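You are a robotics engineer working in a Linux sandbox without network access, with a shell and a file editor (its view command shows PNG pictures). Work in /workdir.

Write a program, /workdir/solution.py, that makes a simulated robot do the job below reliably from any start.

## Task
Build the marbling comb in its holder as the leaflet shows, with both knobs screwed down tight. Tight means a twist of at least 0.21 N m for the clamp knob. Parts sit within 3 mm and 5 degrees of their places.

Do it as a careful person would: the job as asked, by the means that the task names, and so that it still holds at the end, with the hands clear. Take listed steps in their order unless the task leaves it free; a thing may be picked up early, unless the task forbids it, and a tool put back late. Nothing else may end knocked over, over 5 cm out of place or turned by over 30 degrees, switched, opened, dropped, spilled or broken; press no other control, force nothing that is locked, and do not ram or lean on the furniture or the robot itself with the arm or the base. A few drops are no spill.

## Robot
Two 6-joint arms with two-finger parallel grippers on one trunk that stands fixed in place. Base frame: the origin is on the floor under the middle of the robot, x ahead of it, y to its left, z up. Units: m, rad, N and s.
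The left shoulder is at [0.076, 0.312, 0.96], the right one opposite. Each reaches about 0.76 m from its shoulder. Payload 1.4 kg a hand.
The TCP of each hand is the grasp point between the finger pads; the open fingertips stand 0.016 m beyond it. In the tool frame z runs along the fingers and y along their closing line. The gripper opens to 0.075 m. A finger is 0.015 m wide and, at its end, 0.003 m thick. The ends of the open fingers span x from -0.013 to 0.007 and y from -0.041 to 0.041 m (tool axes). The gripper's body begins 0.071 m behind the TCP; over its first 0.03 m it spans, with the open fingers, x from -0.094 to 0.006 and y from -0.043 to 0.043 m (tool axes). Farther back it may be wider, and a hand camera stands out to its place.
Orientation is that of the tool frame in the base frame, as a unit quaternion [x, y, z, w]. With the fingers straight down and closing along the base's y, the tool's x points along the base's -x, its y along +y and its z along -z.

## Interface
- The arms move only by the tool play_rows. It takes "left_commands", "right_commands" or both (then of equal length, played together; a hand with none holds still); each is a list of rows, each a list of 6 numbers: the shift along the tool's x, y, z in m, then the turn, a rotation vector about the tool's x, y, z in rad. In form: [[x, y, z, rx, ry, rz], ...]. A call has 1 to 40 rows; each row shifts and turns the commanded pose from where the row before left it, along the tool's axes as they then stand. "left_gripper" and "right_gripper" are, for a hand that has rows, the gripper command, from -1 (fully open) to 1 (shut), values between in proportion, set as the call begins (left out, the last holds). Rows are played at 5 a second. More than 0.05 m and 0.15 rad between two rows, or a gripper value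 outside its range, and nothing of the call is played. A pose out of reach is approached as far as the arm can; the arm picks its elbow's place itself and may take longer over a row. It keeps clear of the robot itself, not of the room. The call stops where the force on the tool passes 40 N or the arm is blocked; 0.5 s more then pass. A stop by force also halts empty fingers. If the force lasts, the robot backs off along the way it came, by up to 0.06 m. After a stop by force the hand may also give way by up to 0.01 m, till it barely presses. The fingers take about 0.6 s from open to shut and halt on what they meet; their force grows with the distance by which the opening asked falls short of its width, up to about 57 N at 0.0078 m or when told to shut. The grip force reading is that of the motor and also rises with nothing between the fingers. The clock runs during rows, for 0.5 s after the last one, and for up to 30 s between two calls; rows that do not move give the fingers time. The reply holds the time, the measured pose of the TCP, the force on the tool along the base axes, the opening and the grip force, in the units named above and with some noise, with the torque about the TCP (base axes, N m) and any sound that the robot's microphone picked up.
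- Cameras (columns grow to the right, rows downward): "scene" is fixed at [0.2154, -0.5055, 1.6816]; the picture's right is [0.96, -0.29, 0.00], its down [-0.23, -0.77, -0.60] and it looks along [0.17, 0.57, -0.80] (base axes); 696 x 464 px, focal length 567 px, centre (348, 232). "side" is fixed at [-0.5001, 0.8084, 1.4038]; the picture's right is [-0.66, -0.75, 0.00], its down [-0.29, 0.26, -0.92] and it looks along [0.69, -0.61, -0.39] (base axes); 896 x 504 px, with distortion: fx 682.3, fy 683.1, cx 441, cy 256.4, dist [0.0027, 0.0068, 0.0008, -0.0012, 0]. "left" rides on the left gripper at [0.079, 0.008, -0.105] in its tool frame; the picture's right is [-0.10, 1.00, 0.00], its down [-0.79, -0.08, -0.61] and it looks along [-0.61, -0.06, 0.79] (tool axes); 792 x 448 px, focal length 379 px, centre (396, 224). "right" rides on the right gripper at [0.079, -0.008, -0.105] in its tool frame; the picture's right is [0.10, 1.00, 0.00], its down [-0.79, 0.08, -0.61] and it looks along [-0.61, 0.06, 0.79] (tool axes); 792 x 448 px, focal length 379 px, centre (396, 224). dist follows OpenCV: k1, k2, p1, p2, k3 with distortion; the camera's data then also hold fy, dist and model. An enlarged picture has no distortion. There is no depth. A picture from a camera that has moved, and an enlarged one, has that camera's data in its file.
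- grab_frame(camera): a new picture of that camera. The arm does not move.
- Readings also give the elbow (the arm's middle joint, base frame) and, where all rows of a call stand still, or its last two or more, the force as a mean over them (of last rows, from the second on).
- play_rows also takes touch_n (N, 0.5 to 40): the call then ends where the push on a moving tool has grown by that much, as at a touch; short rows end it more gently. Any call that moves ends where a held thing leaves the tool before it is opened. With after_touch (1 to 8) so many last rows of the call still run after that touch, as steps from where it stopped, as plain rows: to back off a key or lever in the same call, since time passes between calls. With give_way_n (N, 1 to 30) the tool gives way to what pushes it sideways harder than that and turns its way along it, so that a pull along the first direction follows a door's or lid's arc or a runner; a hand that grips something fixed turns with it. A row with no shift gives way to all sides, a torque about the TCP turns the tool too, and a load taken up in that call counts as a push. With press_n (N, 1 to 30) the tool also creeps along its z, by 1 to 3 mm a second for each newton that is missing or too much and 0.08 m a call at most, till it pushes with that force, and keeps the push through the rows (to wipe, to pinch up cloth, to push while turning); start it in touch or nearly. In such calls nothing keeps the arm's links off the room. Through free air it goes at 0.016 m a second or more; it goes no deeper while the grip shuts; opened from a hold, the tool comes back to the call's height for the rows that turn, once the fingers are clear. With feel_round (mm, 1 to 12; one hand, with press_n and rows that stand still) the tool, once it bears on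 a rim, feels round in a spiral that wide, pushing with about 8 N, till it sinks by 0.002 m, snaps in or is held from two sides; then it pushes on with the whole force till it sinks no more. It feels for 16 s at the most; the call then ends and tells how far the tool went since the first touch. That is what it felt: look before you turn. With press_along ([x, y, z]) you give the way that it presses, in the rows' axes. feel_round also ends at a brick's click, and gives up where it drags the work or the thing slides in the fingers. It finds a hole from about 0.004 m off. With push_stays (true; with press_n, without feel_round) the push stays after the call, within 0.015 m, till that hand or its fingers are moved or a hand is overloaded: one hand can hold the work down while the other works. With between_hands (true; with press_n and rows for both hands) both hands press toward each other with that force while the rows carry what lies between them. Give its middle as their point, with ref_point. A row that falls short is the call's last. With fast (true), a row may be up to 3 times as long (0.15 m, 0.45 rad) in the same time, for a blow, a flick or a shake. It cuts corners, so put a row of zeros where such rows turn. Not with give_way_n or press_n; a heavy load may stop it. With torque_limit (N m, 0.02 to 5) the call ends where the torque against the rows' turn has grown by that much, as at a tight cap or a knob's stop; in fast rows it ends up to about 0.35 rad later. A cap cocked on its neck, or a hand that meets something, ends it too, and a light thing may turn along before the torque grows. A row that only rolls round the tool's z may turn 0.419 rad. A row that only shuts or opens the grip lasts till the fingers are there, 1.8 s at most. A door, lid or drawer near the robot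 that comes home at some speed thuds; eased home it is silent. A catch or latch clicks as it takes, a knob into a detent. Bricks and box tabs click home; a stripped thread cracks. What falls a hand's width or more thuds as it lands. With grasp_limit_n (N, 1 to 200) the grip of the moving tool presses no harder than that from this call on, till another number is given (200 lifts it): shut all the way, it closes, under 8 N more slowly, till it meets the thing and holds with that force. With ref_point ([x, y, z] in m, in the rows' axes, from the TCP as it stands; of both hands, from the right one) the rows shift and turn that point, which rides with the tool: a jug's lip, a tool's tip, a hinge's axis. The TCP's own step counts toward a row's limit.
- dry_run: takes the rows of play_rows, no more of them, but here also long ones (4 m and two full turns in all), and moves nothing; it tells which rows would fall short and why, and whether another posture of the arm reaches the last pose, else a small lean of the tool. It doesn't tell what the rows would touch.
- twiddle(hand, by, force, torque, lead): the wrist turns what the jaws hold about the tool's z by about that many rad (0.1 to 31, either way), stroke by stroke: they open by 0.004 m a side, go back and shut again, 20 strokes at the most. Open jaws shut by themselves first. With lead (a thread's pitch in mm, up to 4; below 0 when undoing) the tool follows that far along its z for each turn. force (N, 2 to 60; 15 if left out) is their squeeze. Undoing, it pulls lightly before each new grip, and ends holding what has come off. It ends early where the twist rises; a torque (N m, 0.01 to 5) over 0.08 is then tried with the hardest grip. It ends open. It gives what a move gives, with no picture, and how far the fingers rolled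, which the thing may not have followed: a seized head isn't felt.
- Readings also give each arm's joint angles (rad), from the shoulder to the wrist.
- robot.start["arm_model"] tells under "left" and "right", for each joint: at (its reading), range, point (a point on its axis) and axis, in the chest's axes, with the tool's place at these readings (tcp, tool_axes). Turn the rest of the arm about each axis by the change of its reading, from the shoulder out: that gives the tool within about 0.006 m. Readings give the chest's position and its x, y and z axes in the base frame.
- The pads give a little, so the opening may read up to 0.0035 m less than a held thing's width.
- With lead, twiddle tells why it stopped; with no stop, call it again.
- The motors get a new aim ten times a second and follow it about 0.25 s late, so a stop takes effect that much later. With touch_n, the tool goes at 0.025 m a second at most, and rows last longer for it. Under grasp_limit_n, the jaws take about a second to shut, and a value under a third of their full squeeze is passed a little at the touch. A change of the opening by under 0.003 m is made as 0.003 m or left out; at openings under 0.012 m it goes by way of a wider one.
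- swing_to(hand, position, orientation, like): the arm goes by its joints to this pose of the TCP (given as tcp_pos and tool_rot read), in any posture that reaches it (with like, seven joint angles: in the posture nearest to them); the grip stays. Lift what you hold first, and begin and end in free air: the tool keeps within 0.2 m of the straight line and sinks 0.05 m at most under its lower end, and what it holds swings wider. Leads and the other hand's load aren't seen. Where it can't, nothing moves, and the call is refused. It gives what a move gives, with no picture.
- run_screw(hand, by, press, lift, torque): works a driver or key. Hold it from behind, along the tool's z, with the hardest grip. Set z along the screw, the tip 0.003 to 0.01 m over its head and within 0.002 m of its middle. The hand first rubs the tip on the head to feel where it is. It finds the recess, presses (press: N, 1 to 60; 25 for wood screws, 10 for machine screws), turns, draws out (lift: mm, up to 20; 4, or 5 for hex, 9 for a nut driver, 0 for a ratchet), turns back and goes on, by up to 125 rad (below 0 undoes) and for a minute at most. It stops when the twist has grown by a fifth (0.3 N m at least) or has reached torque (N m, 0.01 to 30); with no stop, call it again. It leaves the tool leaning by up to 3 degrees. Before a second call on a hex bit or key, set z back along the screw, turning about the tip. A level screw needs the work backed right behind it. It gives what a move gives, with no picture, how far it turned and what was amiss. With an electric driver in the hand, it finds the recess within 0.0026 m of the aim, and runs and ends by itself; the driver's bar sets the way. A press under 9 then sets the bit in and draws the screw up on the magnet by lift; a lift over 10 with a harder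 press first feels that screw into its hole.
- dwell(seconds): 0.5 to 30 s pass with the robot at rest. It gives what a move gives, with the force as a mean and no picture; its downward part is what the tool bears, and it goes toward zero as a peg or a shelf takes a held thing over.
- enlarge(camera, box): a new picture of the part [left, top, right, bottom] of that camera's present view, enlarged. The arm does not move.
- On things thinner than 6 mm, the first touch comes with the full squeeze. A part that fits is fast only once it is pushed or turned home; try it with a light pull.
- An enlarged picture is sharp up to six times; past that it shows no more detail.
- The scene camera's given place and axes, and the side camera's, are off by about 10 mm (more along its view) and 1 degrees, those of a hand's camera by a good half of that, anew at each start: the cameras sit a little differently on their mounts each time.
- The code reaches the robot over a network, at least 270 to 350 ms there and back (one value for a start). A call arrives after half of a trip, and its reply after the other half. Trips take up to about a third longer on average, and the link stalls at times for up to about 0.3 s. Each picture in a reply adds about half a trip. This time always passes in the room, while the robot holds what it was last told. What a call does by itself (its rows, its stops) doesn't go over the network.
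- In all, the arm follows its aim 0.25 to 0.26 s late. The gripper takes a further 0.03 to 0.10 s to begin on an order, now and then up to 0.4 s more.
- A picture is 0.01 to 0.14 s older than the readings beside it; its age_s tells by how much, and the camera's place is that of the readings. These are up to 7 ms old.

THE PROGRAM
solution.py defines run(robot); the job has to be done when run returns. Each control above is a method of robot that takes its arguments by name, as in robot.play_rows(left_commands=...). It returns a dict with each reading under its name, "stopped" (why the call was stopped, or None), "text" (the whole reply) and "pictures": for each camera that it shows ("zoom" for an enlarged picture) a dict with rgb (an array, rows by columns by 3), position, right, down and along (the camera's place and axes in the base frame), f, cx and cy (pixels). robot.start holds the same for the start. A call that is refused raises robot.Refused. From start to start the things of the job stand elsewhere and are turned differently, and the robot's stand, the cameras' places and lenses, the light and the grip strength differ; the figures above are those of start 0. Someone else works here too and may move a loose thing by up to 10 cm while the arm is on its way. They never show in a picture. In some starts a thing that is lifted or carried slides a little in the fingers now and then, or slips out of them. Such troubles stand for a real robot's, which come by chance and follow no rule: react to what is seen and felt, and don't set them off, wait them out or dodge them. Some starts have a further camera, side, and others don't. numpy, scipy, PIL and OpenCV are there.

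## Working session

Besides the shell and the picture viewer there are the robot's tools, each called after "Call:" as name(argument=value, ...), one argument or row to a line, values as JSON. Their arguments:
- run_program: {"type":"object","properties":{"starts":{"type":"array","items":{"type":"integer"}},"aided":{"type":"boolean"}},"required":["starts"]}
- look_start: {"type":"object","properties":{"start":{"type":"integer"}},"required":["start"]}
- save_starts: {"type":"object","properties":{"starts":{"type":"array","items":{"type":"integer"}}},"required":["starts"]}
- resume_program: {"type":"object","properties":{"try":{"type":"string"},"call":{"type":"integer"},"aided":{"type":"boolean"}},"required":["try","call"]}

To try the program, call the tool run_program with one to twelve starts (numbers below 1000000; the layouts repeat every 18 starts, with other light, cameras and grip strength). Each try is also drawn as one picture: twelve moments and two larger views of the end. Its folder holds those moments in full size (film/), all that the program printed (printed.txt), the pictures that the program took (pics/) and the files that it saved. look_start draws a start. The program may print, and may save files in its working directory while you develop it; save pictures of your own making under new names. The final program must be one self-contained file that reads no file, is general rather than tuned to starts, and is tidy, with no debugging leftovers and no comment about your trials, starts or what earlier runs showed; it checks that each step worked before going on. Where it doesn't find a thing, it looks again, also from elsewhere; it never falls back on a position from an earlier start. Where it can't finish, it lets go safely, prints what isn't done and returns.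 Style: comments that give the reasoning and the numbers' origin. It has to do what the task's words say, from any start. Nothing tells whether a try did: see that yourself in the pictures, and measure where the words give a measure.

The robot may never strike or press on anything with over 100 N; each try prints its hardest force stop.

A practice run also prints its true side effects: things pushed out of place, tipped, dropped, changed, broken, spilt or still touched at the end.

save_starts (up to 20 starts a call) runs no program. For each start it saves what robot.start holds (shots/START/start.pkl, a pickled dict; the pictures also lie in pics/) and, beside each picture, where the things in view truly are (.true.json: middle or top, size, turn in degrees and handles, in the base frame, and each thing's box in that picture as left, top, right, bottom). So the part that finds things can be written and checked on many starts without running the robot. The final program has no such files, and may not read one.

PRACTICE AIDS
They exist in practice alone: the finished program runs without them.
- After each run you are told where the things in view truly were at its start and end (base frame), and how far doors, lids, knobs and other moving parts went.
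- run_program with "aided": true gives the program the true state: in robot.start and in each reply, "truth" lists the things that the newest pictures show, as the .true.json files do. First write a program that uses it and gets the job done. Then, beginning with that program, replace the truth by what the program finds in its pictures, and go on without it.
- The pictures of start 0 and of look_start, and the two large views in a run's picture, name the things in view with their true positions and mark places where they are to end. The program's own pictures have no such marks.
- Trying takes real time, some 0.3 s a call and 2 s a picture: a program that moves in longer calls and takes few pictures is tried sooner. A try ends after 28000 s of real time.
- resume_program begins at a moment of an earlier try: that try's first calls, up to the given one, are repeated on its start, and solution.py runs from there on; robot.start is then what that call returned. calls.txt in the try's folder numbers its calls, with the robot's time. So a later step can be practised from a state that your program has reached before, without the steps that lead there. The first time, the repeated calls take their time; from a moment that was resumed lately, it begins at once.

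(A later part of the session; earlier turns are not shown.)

```bash
cd /workdir && ls && ls src dev && wc -l src/*
```

```text
build.py
dev
pics
runs
shots
solution.py
src
start0
v
dev:
common.py
e1.py
e2.py
e3.py
e4.py
e5.py
e6.py
e7.py
fake.py
kin.py
kin0.py
lib0.py
sol.py
sv.py
t1.py
t10.py
t11.py
t12.py
t13.py
t14.py
t15.py
t16.py
t17.py
t18.py
t19.py
t2.py
t20.py
t21.py
t22.py
t23.py
t24.py
t3.py
t4.py
t5.py
t6.py
t7.py
t8.py
t9.py
vis0.py

src:
05_dev.py
10_geometry.py
20_vision.py
25_parts.py
30_arm.py
40_bench.py
   17 src/05_dev.py
  294 src/10_geometry.py
  254 src/20_vision.py
   89 src/25_parts.py
  280 src/30_arm.py
  166 src/40_bench.py
 1100 total
```

```bash
cd /workdir && cat build.py && cat src/00* src/05_dev.py src/10_geometry.py
```

```text
"""build.py [extra.py] -> solution.py and dev/sol.py ; build.py final -> stripped"""
import sys, glob
files=sorted(glob.glob('/workdir/src/[0-9]*.py'))
args=sys.argv[1:]
text=''.join(open(f).read() for f in files)
open('/workdir/dev/sol.py','w').write(text)
if args==['final']:
    text=''.join(l for l in text.splitlines(True) if not l.rstrip().endswith('# DEV'))
elif args==['lib']: sys.exit()
else:
    for a in args: text+='\n'+open(a).read()
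open('/workdir/solution.py','w').write(text)
import pickle as _pickle, time as _time, os as _os  # DEV
import numpy as _np  # DEV
_np.set_printoptions(precision=4, suppress=True, linewidth=200)  # DEV
_LOG = None  # DEV
_VIEWS = []  # DEV
_ONLINE = [False]  # DEV
def note(*a):  # DEV
    global _LOG  # DEV
    if not _ONLINE[0]: return print(*a) if _os.environ.get('V') else None  # DEV
    _LOG = _LOG or open('log.txt', 'w')  # DEV
    print(*a, file=_LOG, flush=True)  # DEV
def keep_view(v, mount):  # DEV
    _VIEWS.append(dict(side=v.side, angles=v.angles, opening=v.opening, p=v.pose.p, R=v.pose.R, white=v.white, mount=(mount.p, mount.R)))  # DEV
    note('view', len(_VIEWS) - 1)  # DEV
    if _ONLINE[0]: _pickle.dump(_VIEWS, open('views.pkl', 'wb'))  # DEV
def dump_views(name, views, **more):  # DEV
    _pickle.dump(dict(views=[dict(side=v.side, p=v.pose.p, R=v.pose.R, f=v.f, c=v.centre, white=v.white, covered=_np.packbits(v.covered), rgb=v.rgb) for v in views], **more), open(name, 'wb'))  # DEV
import functools

import cv2
import numpy as np
from scipy.spatial.transform import Rotation

MM = 1e-3
DEG = np.pi / 180
UP = np.array([0.0, 0.0, 1.0])
SIDE = {"left": 1, "right": -1}


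class Trouble(Exception):
    """A step did not work; the caller looks again and tries anew."""


# ---------------------------------------------------------------- geometry

def unit(v):
    v = np.asarray(v, float)
    return v / np.maximum(np.linalg.norm(v, axis=-1, keepdims=True), 1e-12)


def norm(v):
    return np.linalg.norm(v, axis=-1)


def turn(vector):
    """Rotation matrices of rotation vectors."""
    vector = np.asarray(vector, float)
    matrices = Rotation.from_rotvec(vector.reshape(-1, 3)).as_matrix()
    return matrices.reshape(vector.shape + (3,))


def turn_vector(matrix):
    return Rotation.from_matrix(matrix.reshape(-1, 3, 3)).as_rotvec().reshape(matrix.shape[:-1])


def about(axis, angle):
    """Rotation matrices about the x (0), y (1) or z (2) axis."""
    return turn(np.multiply.outer(angle, np.eye(3)[axis]))


def wrap(angle, period=2 * np.pi):
    return (angle + period / 2) % period - period / 2


def bearing(v):
    return np.arctan2(v[..., 1], v[..., 0])


def grid(*axes):
    return np.stack(np.meshgrid(*axes, indexing="ij"), -1).reshape(-1, len(axes))


class Pose:
    """A rigid placement, or a stack of them; `@` applies it to a pose or to points."""

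    def __init__(self, p=(0, 0, 0), R=np.eye(3)):
        p, R = np.asarray(p, float), np.asarray(R, float)
        stack = np.broadcast_shapes(p.shape[:-1], R.shape[:-2])
        self.p, self.R = np.broadcast_to(p, stack + (3,)), np.broadcast_to(R, stack + (3, 3))

    def __matmul__(self, other):
        if isinstance(other, Pose):
            return Pose(self.p + (self.R @ other.p[..., None])[..., 0], self.R @ other.R)
        points = np.asarray(other, float)
        if points.ndim == 1:
            return self.p + self.R @ points
        return points @ np.swapaxes(self.R, -1, -2) + self.p[..., None, :]

    def __add__(self, shift):
        return Pose(self.p + shift, self.R)

    def __getitem__(self, index):
        return Pose(self.p[index], self.R[index])

    @property
    def inv(self):
        back = np.swapaxes(self.R, -1, -2)
        return Pose(-(back @ self.p[..., None])[..., 0], back)

    @property
    def yaw(self):
        return bearing(self.R[..., 0])

    def turned(self, vector, centre):
        """This pose swung by a rotation vector round a fixed point."""
        R = turn(vector)
        return Pose(centre + (R @ (self.p - centre)[..., None])[..., 0], R @ self.R)

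    def minus(self, other):
        """Shift and rotation vector that lead from the other pose to this one."""
        return np.concatenate([self.p - other.p, turn_vector(self.R @ np.swapaxes(other.R, -1, -2))], -1)


def level(p, yaw=0.0):
    return Pose(p, about(2, yaw))


def hand_turn(heading, tilt):
    """Tool axes with a level closing line and the fingers tilted from straight down toward `heading`."""
    return about(2, heading) @ about(1, np.pi - np.asarray(tilt))


def jacobian(function, x):
    here = function(x)
    return np.column_stack([(function(x + 1e-6 * e) - here) / 1e-6 for e in np.eye(len(x))])


def gauss_newton(residuals, x, steps=4):
    """Least squares on residuals given in standard deviations (those beyond 3 count ever less).

    Returns the solution and its covariance.
    """
    x = np.array(x, float)
    for _ in range(steps):
        r = residuals(x)
        J = jacobian(residuals, x)
        weighted = J.T / np.hypot(1, r / 3)
        x -= np.linalg.solve(weighted @ J, weighted @ r)
    return x, np.linalg.inv(weighted @ J)


RANDOM = np.random.default_rng(0)


def anneal(score, spread, count=3000, rounds=7):
    """The best-scoring vector within +-spread, by random search in shrinking steps."""
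    spread = np.asarray(spread, float)
    x = RANDOM.uniform(-1, 1, (4 * count, len(spread))) * spread
    for k in range(rounds):
        best = x[np.argsort(-score(x))[:60]]
        x = best[RANDOM.integers(60, size=count)] + RANDOM.normal(size=(count, len(spread))) * spread * 0.2 * 0.6 ** k
        x[:60] = best
    scores = score(x)
    return x[scores.argmax()], scores.max()


# ---------------------------------------------------------------- solids
# A solid gives the edges that a camera at `eye` sees (points and tangents), tells which
# points it hides, and how far points are from it.

def line_points(a, b, step):
    n = max(2, int(round(norm(b - a) / step)))
    return a + (np.arange(n)[:, None] + 0.5) / n * (b - a), np.tile(unit(b - a), (n, 1))


def spaced(a, b, step=5 * MM):
    return np.linspace(a, b, int(np.linalg.norm(b - a) / step) + 2)


def arc_points(centre, radius, first, last, step):
    n = max(4, int(round((last - first) * radius / step)))
    a = first + (last - first) * (np.arange(n) + 0.5) / n
    return centre + radius * np.c_[np.cos(a), np.sin(a), 0 * a], np.c_[-np.sin(a), np.cos(a), 0 * a]


def polygon(radius, corners, centre=(0, 0)):
    """A regular polygon whose flats are `radius` from its middle, one of them facing +x."""
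    a = 2 * np.pi * (np.arange(corners) + 0.5) / corners
    return np.c_[np.cos(a), np.sin(a)] * radius / np.cos(np.pi / corners) + centre


class Prism:
    """An upright prism on a convex, counter-clockwise polygon."""

    def __init__(self, corners, foot, top, step=6 * MM):
        self.corners, self.foot, self.top, self.step = np.array(corners, float), foot, top, step
        sides = unit(np.roll(self.corners, -1, 0) - self.corners)
        outward = np.c_[sides[:, 1], -sides[:, 0], np.zeros(len(sides))]
        self.normals = np.vstack([outward, UP, -UP])
        self.offsets = np.r_[(outward[:, :2] * self.corners).sum(1), top, -foot]

    def edges(self, eye):
        facing, n, found = self.normals @ eye > self.offsets, len(self.corners), []
        for i in range(n):
            a, b = self.corners[i], self.corners[(i + 1) % n]
            for other, start, end in ((n, np.r_[a, self.top], np.r_[b, self.top]),
                                      (n + 1, np.r_[a, self.foot], np.r_[b, self.foot]),
                                      ((i - 1) % n, np.r_[a, self.foot], np.r_[a, self.top])):
                if facing[i] or facing[other]:
                    found.append(line_points(start, end, self.step))
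        return found

    def hides(self, eye, points, margin):
        room, speed = self.offsets + margin - points @ self.normals.T, (eye - points) @ self.normals.T
        t = room / np.where(np.abs(speed) < 1e-12, 1e-12, speed)
        return np.where(speed < 0, t, 0).max(1).clip(0) < np.where(speed >= 0, t, 1).min(1).clip(None, 1)

    def distance(self, points):
        beyond = points @ self.normals.T - self.offsets
        side, end = beyond[..., :-2].max(-1), beyond[..., -2:].max(-1)
        return np.where((side > 0) & (end > 0), np.hypot(side, end), np.maximum(side, end))

    def skin(self):
        """Points on the sides and top, 5 mm apart at most: too close for a fingertip to pass between."""
        ring = np.vstack([spaced(a, b) for a, b in zip(self.corners, np.roll(self.corners, -1, 0))])
        top = grid(*map(spaced, self.corners.min(0), self.corners.max(0)), [self.top])
        sides = [np.c_[ring, np.full(len(ring), z)] for z in spaced(self.foot, self.top)]
        return np.vstack(sides + [top[self.distance(top) < 1e-6]])


def box(xs, ys, zs, step=6):
    """A box from its extents in mm."""
    (x0, x1), (y0, y1), (z0, z1) = (np.sort(v) * MM for v in (xs, ys, zs))
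    return Prism([(x0, y0), (x1, y0), (x1, y1), (x0, y1)], z0, z1, step * MM)


class Rod(Prism):
    """An upright cylinder, or a cone with two radii (foot, top); sizes in mm."""

    def __init__(self, radii, zs, centre=(0, 0), rims=(True, True), step=1.0):
        self.radii, self.rims = np.broadcast_to(radii, 2) * MM, rims
        self.centre = np.r_[centre, 0] * MM
        outline = polygon(0.97 * self.radii.mean(), 12, self.centre[:2])
        super().__init__(outline, zs[0] * MM, zs[1] * MM, step * MM)

    def edges(self, eye):
        v, found = eye - self.centre, []
        slope = (self.radii[1] - self.radii[0]) / (self.top - self.foot)
        cosine = (self.radii[0] + slope * (v[2] - self.foot)) / np.hypot(v[0], v[1])
        facing, half = bearing(v), np.arccos(np.clip(cosine, -1, 1))
        ends = self.centre + self.foot * UP, self.centre + self.top * UP
        if abs(cosine) < 1:
            for a in (facing - half, facing + half):
                out = np.array([np.cos(a), np.sin(a), 0])
                found.append(line_points(ends[0] + self.radii[0] * out, ends[1] + self.radii[1] * out, self.step))
        for end, radius, whole, drawn in zip(ends, self.radii, (v[2] < self.foot, v[2] > self.top), self.rims):
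            seen = np.pi if whole else half
            if drawn and seen > 0:
                found.append(arc_points(end, radius, facing - seen, facing + seen, self.step))
        return found


class Mark:
    """Something that shows edges but has no body."""

    def hides(self, eye, points, margin):
        return np.zeros(len(points), bool)

    def distance(self, points):
        return np.ones(points.shape[:-1])

    def skin(self):
        return np.zeros((0, 3))


class Hole(Mark):
    """The rim of a hole in a top face; sizes in mm."""

    def __init__(self, centre, radius):
        self.centre, self.radius = np.array(centre) * MM, radius * MM

    def edges(self, eye):
        return [arc_points(self.centre, self.radius, 0, 2 * np.pi, 0.8 * MM)] if eye[2] > self.centre[2] else []


class Wire(Mark):
    """A line through given points that shows as an edge from wherever it is looked at."""

    def __init__(self, points, step):
        self.points, self.step = points, step

    def edges(self, eye):
        return [line_points(a, b, self.step) for a, b in zip(self.points, self.points[1:])]


class Shape:
    """Solids that make up one kind of thing, and patches (colour, points) that help to find it."""

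    def __init__(self, name, solids, patches=()):
        self.name, self.solids, self.patches = name, solids, patches
        skin = np.vstack([solid.skin() for solid in solids])
        self.skin = skin[np.unique((skin / (1.5 * MM)).round(), axis=0, return_index=True)[1]]


class Thing:
    """A shape at a pose."""

    def __init__(self, shape, pose):
        self.shape, self.pose = shape, pose

    def at(self, pose):
        return Thing(self.shape, pose)

    def hides(self, eye, points, margin=0.7 * MM):
        back = self.pose.inv
        eye, points = back @ eye, back @ points
        return np.any([solid.hides(eye, points, margin) for solid in self.shape.solids], 0)

    def distance(self, points):
        points = self.pose.inv @ points
        return np.min([solid.distance(points) for solid in self.shape.solids], 0)cat: 'src/00*': No such file or directory
```

```bash
cd /workdir && cat src/20_vision.py src/25_parts.py
```

```text
# ---------------------------------------------------------------- pictures

class View:
    """A picture with the pose of its camera (x to the right, y down, z along the view)."""

    def __init__(self, picture, pose=None, white=None):
        self.rgb, self.f = picture["rgb"], picture["f"]
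        self.centre = np.array([picture["cx"], picture["cy"]]) - 0.5
        self.size = np.array(self.rgb.shape[1::-1])
        axes = np.column_stack([picture["right"], picture["down"], picture["along"]])
        self.pose = pose or Pose(picture["position"], turn(turn_vector(axes)))
        self.covered = np.zeros(self.rgb.shape[:2], bool)
        self.white = self.find_white() if white is None else white
        self.layers = {}

    def find_white(self):
        """The colour of the bright, neutral surfaces: it takes out exposure and colour cast."""
        pixels = self.rgb[:self.size[1] * 6 // 10:4, ::4].reshape(-1, 3) + 4.0
        neutral = np.abs(np.diff(np.log(pixels))).max(1) < 0.2
        neutral &= pixels[:, 1] > 0.5 * np.percentile(pixels[:, 1], 80)
        return np.median(pixels[neutral] if neutral.any() else pixels, 0)

    def project(self, points):
        local = self.pose.inv @ points
        return self.centre + self.f * local[..., :2] / np.maximum(local[..., 2:], MM)

    def ray(self, pixels):
        flat = (np.asarray(pixels, float) - self.centre) / self.f
        return np.concatenate([flat, np.ones_like(flat[..., :1])], -1) @ self.pose.R.T

    def on_level(self, pixels, height):
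        ray = self.ray(pixels)
        return self.pose.p + ray * (height - self.pose.p[2]) / np.minimum(ray[..., 2:], -1e-3)

    def shows(self, pixels, margin=2):
        """Whether pixels lie in the picture and are not behind the fingers."""
        inside = np.all((pixels >= margin) & (pixels <= self.size - 1 - margin), -1)
        at = np.where(inside[..., None], pixels + 0.5, 0).astype(int)
        return inside & ~self.covered[at[..., 1], at[..., 0]]

    def layer(self, name):
        """The smoothed picture ("rgb"), its "tint", the way its "edges" run, or its match with a named colour."""
        if name not in self.layers:
            if name == "rgb":
                image = cv2.GaussianBlur(self.rgb.astype(np.float32), (0, 0), 0.7)
            elif name == "tint":
                red, green, blue = np.moveaxis(np.log((self.layer("rgb") + 4) / self.white), -1, 0)
                image = np.dstack([red - green, green - blue, green])
            elif name == "edges":  # doubled angles, so that blurring keeps lines and cancels speckle
                dx, dy = (cv2.Sobel(np.sqrt(self.layer("rgb")), -1, *order) for order in ((1, 0), (0, 1)))
                strength = (dx * dx + dy * dy).sum(-1, keepdims=True)
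                image = np.dstack([(dx * dx - dy * dy).sum(-1), 2 * (dx * dy).sum(-1)]) / (strength + 6)
                image = 2 * cv2.GaussianBlur(image, (0, 0), 2.5)
            elif name.startswith("not "):
                image = 1 - self.layer(name[4:])
            else:
                tint, spread = COLOURS[name]
                image = np.exp(-0.5 * (((self.layer("tint") - tint) / spread) ** 2).sum(-1) ** 2 / 4)
            self.layers[name] = image.astype(np.float32)
        return self.layers[name]

    def sample(self, name, pixels):
        image, flat = self.layer(name), np.asarray(pixels, np.float32).reshape(-1, 2)
        rows = np.resize(flat, (len(flat) // 1000 + 1, 1000, 2))  # cv2.remap takes no long rows
        values = cv2.remap(image, rows, None, cv2.INTER_LINEAR, borderMode=cv2.BORDER_REPLICATE)
        return values.reshape((-1,) + image.shape[2:])[:len(flat)].reshape(np.shape(pixels)[:-1] + image.shape[2:])


def outline(view, thing, others=()):
    """Points and tangents, in the thing's frame, of those of its edges that the view shows."""
    eye = thing.pose.inv @ view.pose.p
    points, tangents = map(np.concatenate, zip(*[edge for solid in thing.shape.solids for edge in solid.edges(eye)]))
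    placed = thing.pose @ points
    seen = view.shows(view.project(placed), 3) & ~thing.hides(view.pose.p, placed, -0.3 * MM)
    for other in others:
        seen[seen] = ~other.hides(view.pose.p, placed[seen])
    return points[seen], tangents[seen]


def find_edges(view, points, tangents, reach):
    """Across each outline point: its normal, and the place and strength of up to three steps in colour."""
    pixels = view.project(points)
    along = unit(view.project(points + 1e-4 * tangents) - pixels)
    normals = np.c_[-along[:, 1], along[:, 0]]
    steps = np.arange(-reach - 1.5, reach + 1.6, 0.5)
    scan = pixels[:, None] + steps[:, None] * normals[:, None]
    colours = sum(view.sample("rgb", scan + k * along[:, None]) for k in (-1, 0, 1)) / 3
    slope = norm(colours[:, 2:] - colours[:, :-2])
    before, here, after = slope[:, :-2], slope[:, 1:-1], slope[:, 2:]
    peak = (here >= before) & (here > after) & (here > np.maximum(2.5, 0.2 * slope.max(1, keepdims=True)))
    places = steps[2:-2] + 0.25 * (before - after) / np.minimum(before - 2 * here + after, -1e-6)
    best = np.argsort(-(peak * np.sqrt(here) * np.exp(-0.5 * (places / reach) ** 2)), 1)[:, :3]
    places, strengths = (np.take_along_axis(v, best, 1) for v in (places, here * peak))
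    return normals, (pixels * normals).sum(1)[:, None] + places, strengths


class Fit:
    """A pose found from edges, the share and number of outline points that lie on one, and its information."""

    def __init__(self, pose, on_edge, information):
        self.pose, self.information, self.count = pose, information, int(on_edge.sum())
        self.share = self.count / max(len(on_edge), 1)


def as_root(spread):
    return np.diag(spread) if np.ndim(spread) == 1 else spread


def track(views, thing, spread, reaches=(6, 4, 2.5), others=(), pivot=None, slack=1.0):
    """Pulls a thing's outline onto the edges in the views.

    `spread` is how far the given pose may be off (shift and turn round `pivot`, base axes; six standard
    deviations or a root of their covariance), `reaches` how many pixels to search in each round, and
    `slack` how many pixels a good point may stay off.
    """
    root = as_root(spread)
    pose, stiffness = thing.pose, np.linalg.inv(root @ root.T)
    pivot = np.zeros(3) if pivot is None else pose.inv @ pivot
    for reach in reaches:
        scans = []
        for view in views:
            points, tangents = outline(view, thing.at(pose), others)
            if len(points):
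                scans.append((view, points) + find_edges(view, pose @ points, tangents @ pose.R.T, reach * slack))
        for step in range(1, 6):
            width, centre = slack * max(0.9, reach * 0.55 ** step), pose @ pivot
            drift = np.r_[centre - thing.pose @ pivot, pose.minus(thing.pose)[3:]]
            information, pull, on_edge = stiffness.copy(), -stiffness @ drift, [np.zeros(0, bool)]
            for view, points, normals, places, strengths in scans:
                placed = pose @ points
                local = view.pose.inv @ placed
                gaps = places - (view.project(placed) * normals).sum(1)[:, None]
                weights = np.minimum(strengths / 12, 1) / (1 + (gaps / width) ** 2) ** 2
                pick = np.arange(len(gaps)), weights.argmax(1)
                across = np.c_[normals, -(normals * local[:, :2]).sum(1) / local[:, 2]] * view.f / local[:, 2:]
                across = across @ view.pose.R.T
                J = np.c_[across, np.cross(placed - centre, across)]
                weighted = J.T * weights[pick] / width ** 2
                information += weighted @ J
                pull += weighted @ gaps[pick]
                on_edge.append((strengths[pick] > 0) & (np.abs(gaps[pick]) < 1.2 * slack))
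            change = np.linalg.solve(information, pull)
            pose = pose.turned(change[3:], centre) + change[:3]
    return Fit(pose, np.concatenate(on_edge), information)


def colour_match(view, poses, patches, unseen=0.3):
    """For a stack of poses of a thing: how well its patches show their colours."""
    total = 0
    for colour, points in patches:
        pixels = view.project(poses @ points)
        total = total + np.where(view.shows(pixels), view.sample(colour, pixels), unseen).mean(-1)
    return total / len(patches)


def locate(views, thing, spread, others=(), pivot=None):
    """Finds a thing that may be too far off for tracking: by its colours, then by the run of its edges."""
    root, pivot, patches = as_root(spread), thing.pose.p if pivot is None else pivot, thing.shape.patches

    def poses(x):
        change = x @ root.T
        return thing.pose.turned(change[..., 3:], pivot) + change[..., :3]

    def colours(x):
        return np.mean([colour_match(view, poses(x), patches) for view in views], 0) if patches else 0

    start = anneal(colours, [3] * 6, rounds=3)[0] if patches else np.zeros(6)
    probes = []
    for view in views:
        points, tangents = outline(view, thing.at(poses(start)), others)
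        if len(points) > 10:
            pixels = view.project(poses(start) @ points)
            along = unit(view.project(poses(start) @ (points + 1e-4 * tangents)) - pixels)
            share = np.minimum(norm(np.diff(pixels, axis=0, append=pixels[-1:])), 6) ** 2
            pick = RANDOM.choice(len(points), 160 // len(views), p=share / share.sum())
            x, y = along[pick].T
            probes.append((view, points[pick], np.c_[y * y - x * x, -2 * x * y]))

    def score(x):
        total = colours(start + x) - 0.003 * ((start + x) ** 2).sum(-1)
        for view, points, ways in probes:
            pixels = view.project(poses(start + x) @ points)
            total += ((view.sample("edges", pixels) * ways).sum(-1).clip(0) * view.shows(pixels)).mean(-1) / len(probes)
        return total

    change, _ = anneal(score, [1.5 if patches else 3] * 6, 1500, 8)
    return track(views, thing.at(poses(start + change)), 2 * root, (6, 4, 2.5), others, pivot)



class Scan:
    """Level maps of where a colour shows in all views at once: a thing stands out only at its own height."""

    STEP, CORNER, CELLS = 2 * MM, np.array([0.05, -0.8]), (500, 800)

    def __init__(self, views, screens):
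        self.views, self.maps, self.masks = views, {}, []
        for view in views:
            hidden = view.covered.astype(np.uint8)
            for points in screens:
                ahead = points[(view.pose.inv @ points)[:, 2] > 0.02]
                if len(ahead):
                    cv2.fillConvexPoly(hidden, cv2.convexHull(view.project(ahead).round().astype(np.int32)), 1)
            self.masks.append(1 - hidden.astype(np.float32))

    def map(self, colour, height):
        key = colour, round(height / (4 * MM))
        if colour.startswith("not "):
            return 1 - self.map(colour[4:], height)
        if key not in self.maps:
            total, weight = np.zeros((2,) + self.CELLS, np.float32)
            rows, columns = np.indices(self.CELLS, np.float32, sparse=True)
            for view, mask in zip(self.views, self.masks):
                lens = np.array([[view.f, 0, view.centre[0]], [0, view.f, view.centre[1]], [0, 0, 1]])
                corner = np.r_[self.CORNER, key[1] * 4 * MM] - view.pose.p
                H = lens @ view.pose.R.T @ np.column_stack([(0, self.STEP, 0), (self.STEP, 0, 0), corner])
                seen, match = (cv2.warpPerspective(image, H, self.CELLS[::-1], flags=cv2.WARP_INVERSE_MAP | cv2.INTER_LINEAR)
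                               for image in (mask, view.layer(colour)))
                depth = H[2, 0] * columns + H[2, 1] * rows + H[2, 2]
                seen *= (depth > 0.05) * 0.3 / np.maximum(depth, 0.2)  # a view from 0.3 m counts as one
                total += seen * match
                weight += seen
            self.maps[key] = (total / (weight + 0.4)).ravel()
        return self.maps[key]

    def search(self, shape, rests, least, taken=()):
        """Yields (score, thing), best first, for a shape in any of the resting poses shifted over the table."""
        found = []
        for rest in rests:
            inner = np.zeros(self.CELLS, bool)
            inner[100:-100, 100:-100] = True
            if len(shape.skin) > 500:  # large things can do with a coarser grid
                inner[::2] = inner[:, ::2] = False
            cells = np.flatnonzero(inner.ravel() & (self.map(shape.patches[0][0], rest.p[2]) > 0.3))
            score = 1
            for colour, points in shape.patches:
                placed = rest @ points
                shifts = (placed[:, :2] / self.STEP).round().astype(int) @ [self.CELLS[1], 1]
                maps = {z: self.map(colour, z) for z in set(placed[:, 2].round(3))}
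                score = score * np.mean([maps[z][cells + k] for k, z in zip(shifts, placed[:, 2].round(3))], 0)
            found += [(score[k], cells[k], rest) for k in np.flatnonzero(score > least)]
        found.sort(key=lambda entry: -entry[0])
        poses = Pose(np.array([np.r_[self.CORNER + self.STEP * np.array(divmod(cell, self.CELLS[1])), rest.p[2]]
                               for _, cell, rest in found]).reshape(-1, 3), np.array([rest.R for *_, rest in found]).reshape(-1, 3, 3))
        cores = poses @ shape.patches[0][1][::len(shape.patches[0][1]) // 20 + 1]
        free = np.ones(len(found), bool)
        while True:
            for thing in taken:  # no two things share their colour's patch
                free[free] = (thing.distance(cores[free]) < 6 * MM).mean(-1) < 0.15
            if not free.any():
                return
            taken = [Thing(shape, poses[free.argmax()])]
            yield found[free.argmax()][0], taken[0]


# ---------------------------------------------------------------- the kit
# Sizes are in mm, from fitting each part's outline to calibrated pictures.

# Tints are log(red/green), log(green/blue) and log(green), each relative to the neutral surfaces;
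# the second triple is how far shading and reflections move them.
COLOURS = {
    "pale wood": ((0.18, 0.33, -0.1), (0.05, 0.07, 0.35)),
    "wood": ((0.30, 0.42, -0.3), (0.08, 0.11, 0.4)),
    "dark wood": ((0.30, 0.22, -0.9), (0.09, 0.09, 0.4)),
    "neutral": ((0.0, 0.0, -0.1), (0.06, 0.07, 0.4)),
    "paper": ((0.01, 0.02, 0.4), (0.08, 0.1, 0.2)),
    "red": ((1.0, 0.02, -0.9), (0.24, 0.13, 0.7)),
    "blue": ((-0.58, -0.42, -0.4), (0.2, 0.12, 0.6)),
    "yellow": ((0.1, 1.2, 0.0), (0.1, 0.35, 0.6)),
    "black": ((0.0, 0.0, -1.4), (0.11, 0.13, 0.5)),
}


def ring(radius, z, count=12):
    return np.c_[polygon(radius, count), np.full(count, z)] * MM


def board(half_x, half_y, z=0):
    """Patches of a wooden rectangle: wood just within its rim and none just beyond."""
    def rim(x, y):
        return np.r_[grid((-x, x), np.arange(-y, y, 12), [z]), grid(np.arange(-x, x, 4), (-y, y), [z])] * MM
    return [("wood", rim(half_x - 6, half_y - 6)), ("not wood", rim(half_x + 12, half_y + 12))]


# The pin bar's frame: origin in the middle of its top, x away from the robot, y along the bar.
BAR_HEIGHT = 71 * MM
STUD_Y, STUD_HEIGHT = 128, 38.7
THICK_HOLES = [(12.5, 34 * (k + 0.5), 0) for k in range(-3, 3)]
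THIN_HOLES = [(-12.5, 34 * k, 0) for k in range(-3, 4)]
PEG_HOLES = [(0, 153 * s, 0) for s in (-1, 1)]
BAR = Shape("pin bar", [box((-25.1, 25.1), (-180.1, 180.1), (-12, 0))]
            + [Rod(2.9, (0, STUD_HEIGHT), (0, s * STUD_Y), rims=(False, False), step=2) for s in (-1, 1)]
            + [Hole(c, r) for holes, r in ((THICK_HOLES, 2.56), (THIN_HOLES, 1.64), (PEG_HOLES, 4.08)) for c in holes])
HOLDER = Shape("holder", BAR.solids + [box((-39.5, 39.5), (-199.6, 199.6), (-71, -64.8), 10)]
               + [box((-35.6, 35.6), (s * 166.7, s * 189.7), (-64.8, -2.4)) for s in (-1, 1)], [
    ("pale wood", grid((-20, 0, 20), np.linspace(-172, 172, 12), [0]) * MM),
    ("dark wood", np.r_[grid([-33], np.linspace(-190, 190, 14), [-65]), grid([-35], (-178, 178), (-50, -30, -10)),
                        grid((-20, 0, 20), (-185, 185), [-2])] * MM),
    ("neutral", np.r_[grid([-50], np.linspace(-190, 190, 12), [-71]), grid((-30, 0, 30), (-210, 210), [-2])] * MM)])

HEAD = 11  # the height of a pin's or peg's head; their origin is in the middle of the head, the tip below it


def headed(name, colour, head, shaft, length, point):
    """A pin or peg from the radii of its head and shaft, its length and the length of its point."""
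    top, tip = HEAD / 2, HEAD / 2 - length
    shape = Shape(name, [Rod(head, (-top, top - 0.8)), Rod((head, head - 0.8), (top - 0.8, top), rims=(False, True)),
                         Rod(shaft, (tip + point, -top), rims=(False, False)),
                         Rod((0.15 * shaft, shaft), (tip, tip + point), rims=(False, False), step=0.5)],
                  [(colour, np.r_[ring(head - 2.5, 3, 6), ring(head - 2.5, -3, 6)]),
                   ("not " + colour, np.r_[ring(head + 6, 0, 10), grid([0], [0], (-top - 9, top + 9)) * MM])])
    shape.colour, shape.head, shape.tip = colour, head * MM, tip * MM * UP
    return shape


THICK = headed("thick pin", "red", 6, 2.5, 61, 5)
THIN = headed("thin pin", "blue", 6, 1.5, 61, 5)
PEG = headed("guide peg", "yellow", 8, 4, 43, 5)
PEG.patches.append(("wood", grid([0], [0], np.linspace(-30, -14, 5)) * MM))

# A knob's origin is in the middle of its octagonal grip, under which sits a round boss.
KNOB = Shape("knob", [Prism(polygon(14.78 * MM, 8), -6 * MM, 6 * MM, MM), Hole((0, 0, 6), 3.28),
                      Rod(8, (-12, -6), rims=(True, False))],
             [("black", np.r_[ring(11, 4), ring(6, 0, 6)]), ("not black", ring(27, 0))])

# The origin of the strips and of a pin block is in the middle of their top face.
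CORK_THICKNESS, CLAMP_THICKNESS = 4, 11.5
STRIP_HOLES = [Hole((0, s * STUD_Y, 0), 3.6) for s in (-1, 1)]
CORK = Shape("cork strip", [box((-22, 22), (-168, 168), (-CORK_THICKNESS, 0), 4)] + STRIP_HOLES, board(22, 168))
CLAMP = Shape("clamp bar", [box((-22, 22), (-168, 168), (-CLAMP_THICKNESS, 0), 4),
                            box((-8.5, 8.5), (-74, 74), (0, 26.5), 4)] + STRIP_HOLES, board(22, 168))
BLOCK = Shape("pin block", [box((-36, 36), (-76, 76), (-26, 0), 4)], board(36, 76))
RACK_HEIGHT = 12
RACK = Shape("rack", [box((-63.5, 63.5), (s * 95, s * 107), (0, RACK_HEIGHT), 3) for s in (-1, 1)]
             + [box((-8, 8), (-95, 95), (0, 3), 4)])

# The leaflet's frame lies in its face, x across it and z up along it; it leans back from its foot.
LEAFLET_LEAN = 30 * DEG
LEAFLET = Shape("leaflet", [box((0, 1.5), (-210, 210), (0, 330), 8)],
                [("paper", np.r_[grid([0], (-205, 205), np.arange(10, 320, 20)), grid([0], np.arange(-200, 201, 20), (4, 14))] * MM),
                 ("not paper", np.r_[grid([0], (-222, 222), np.arange(10, 320, 20)), grid([-9], np.arange(-200, 201, 20), [-8])] * MM)])
LEAFLET.skin = grid([0], np.linspace(-210, 210, 36), np.linspace(0, 330, 28)) * MM  # no fingertip comes near it
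```

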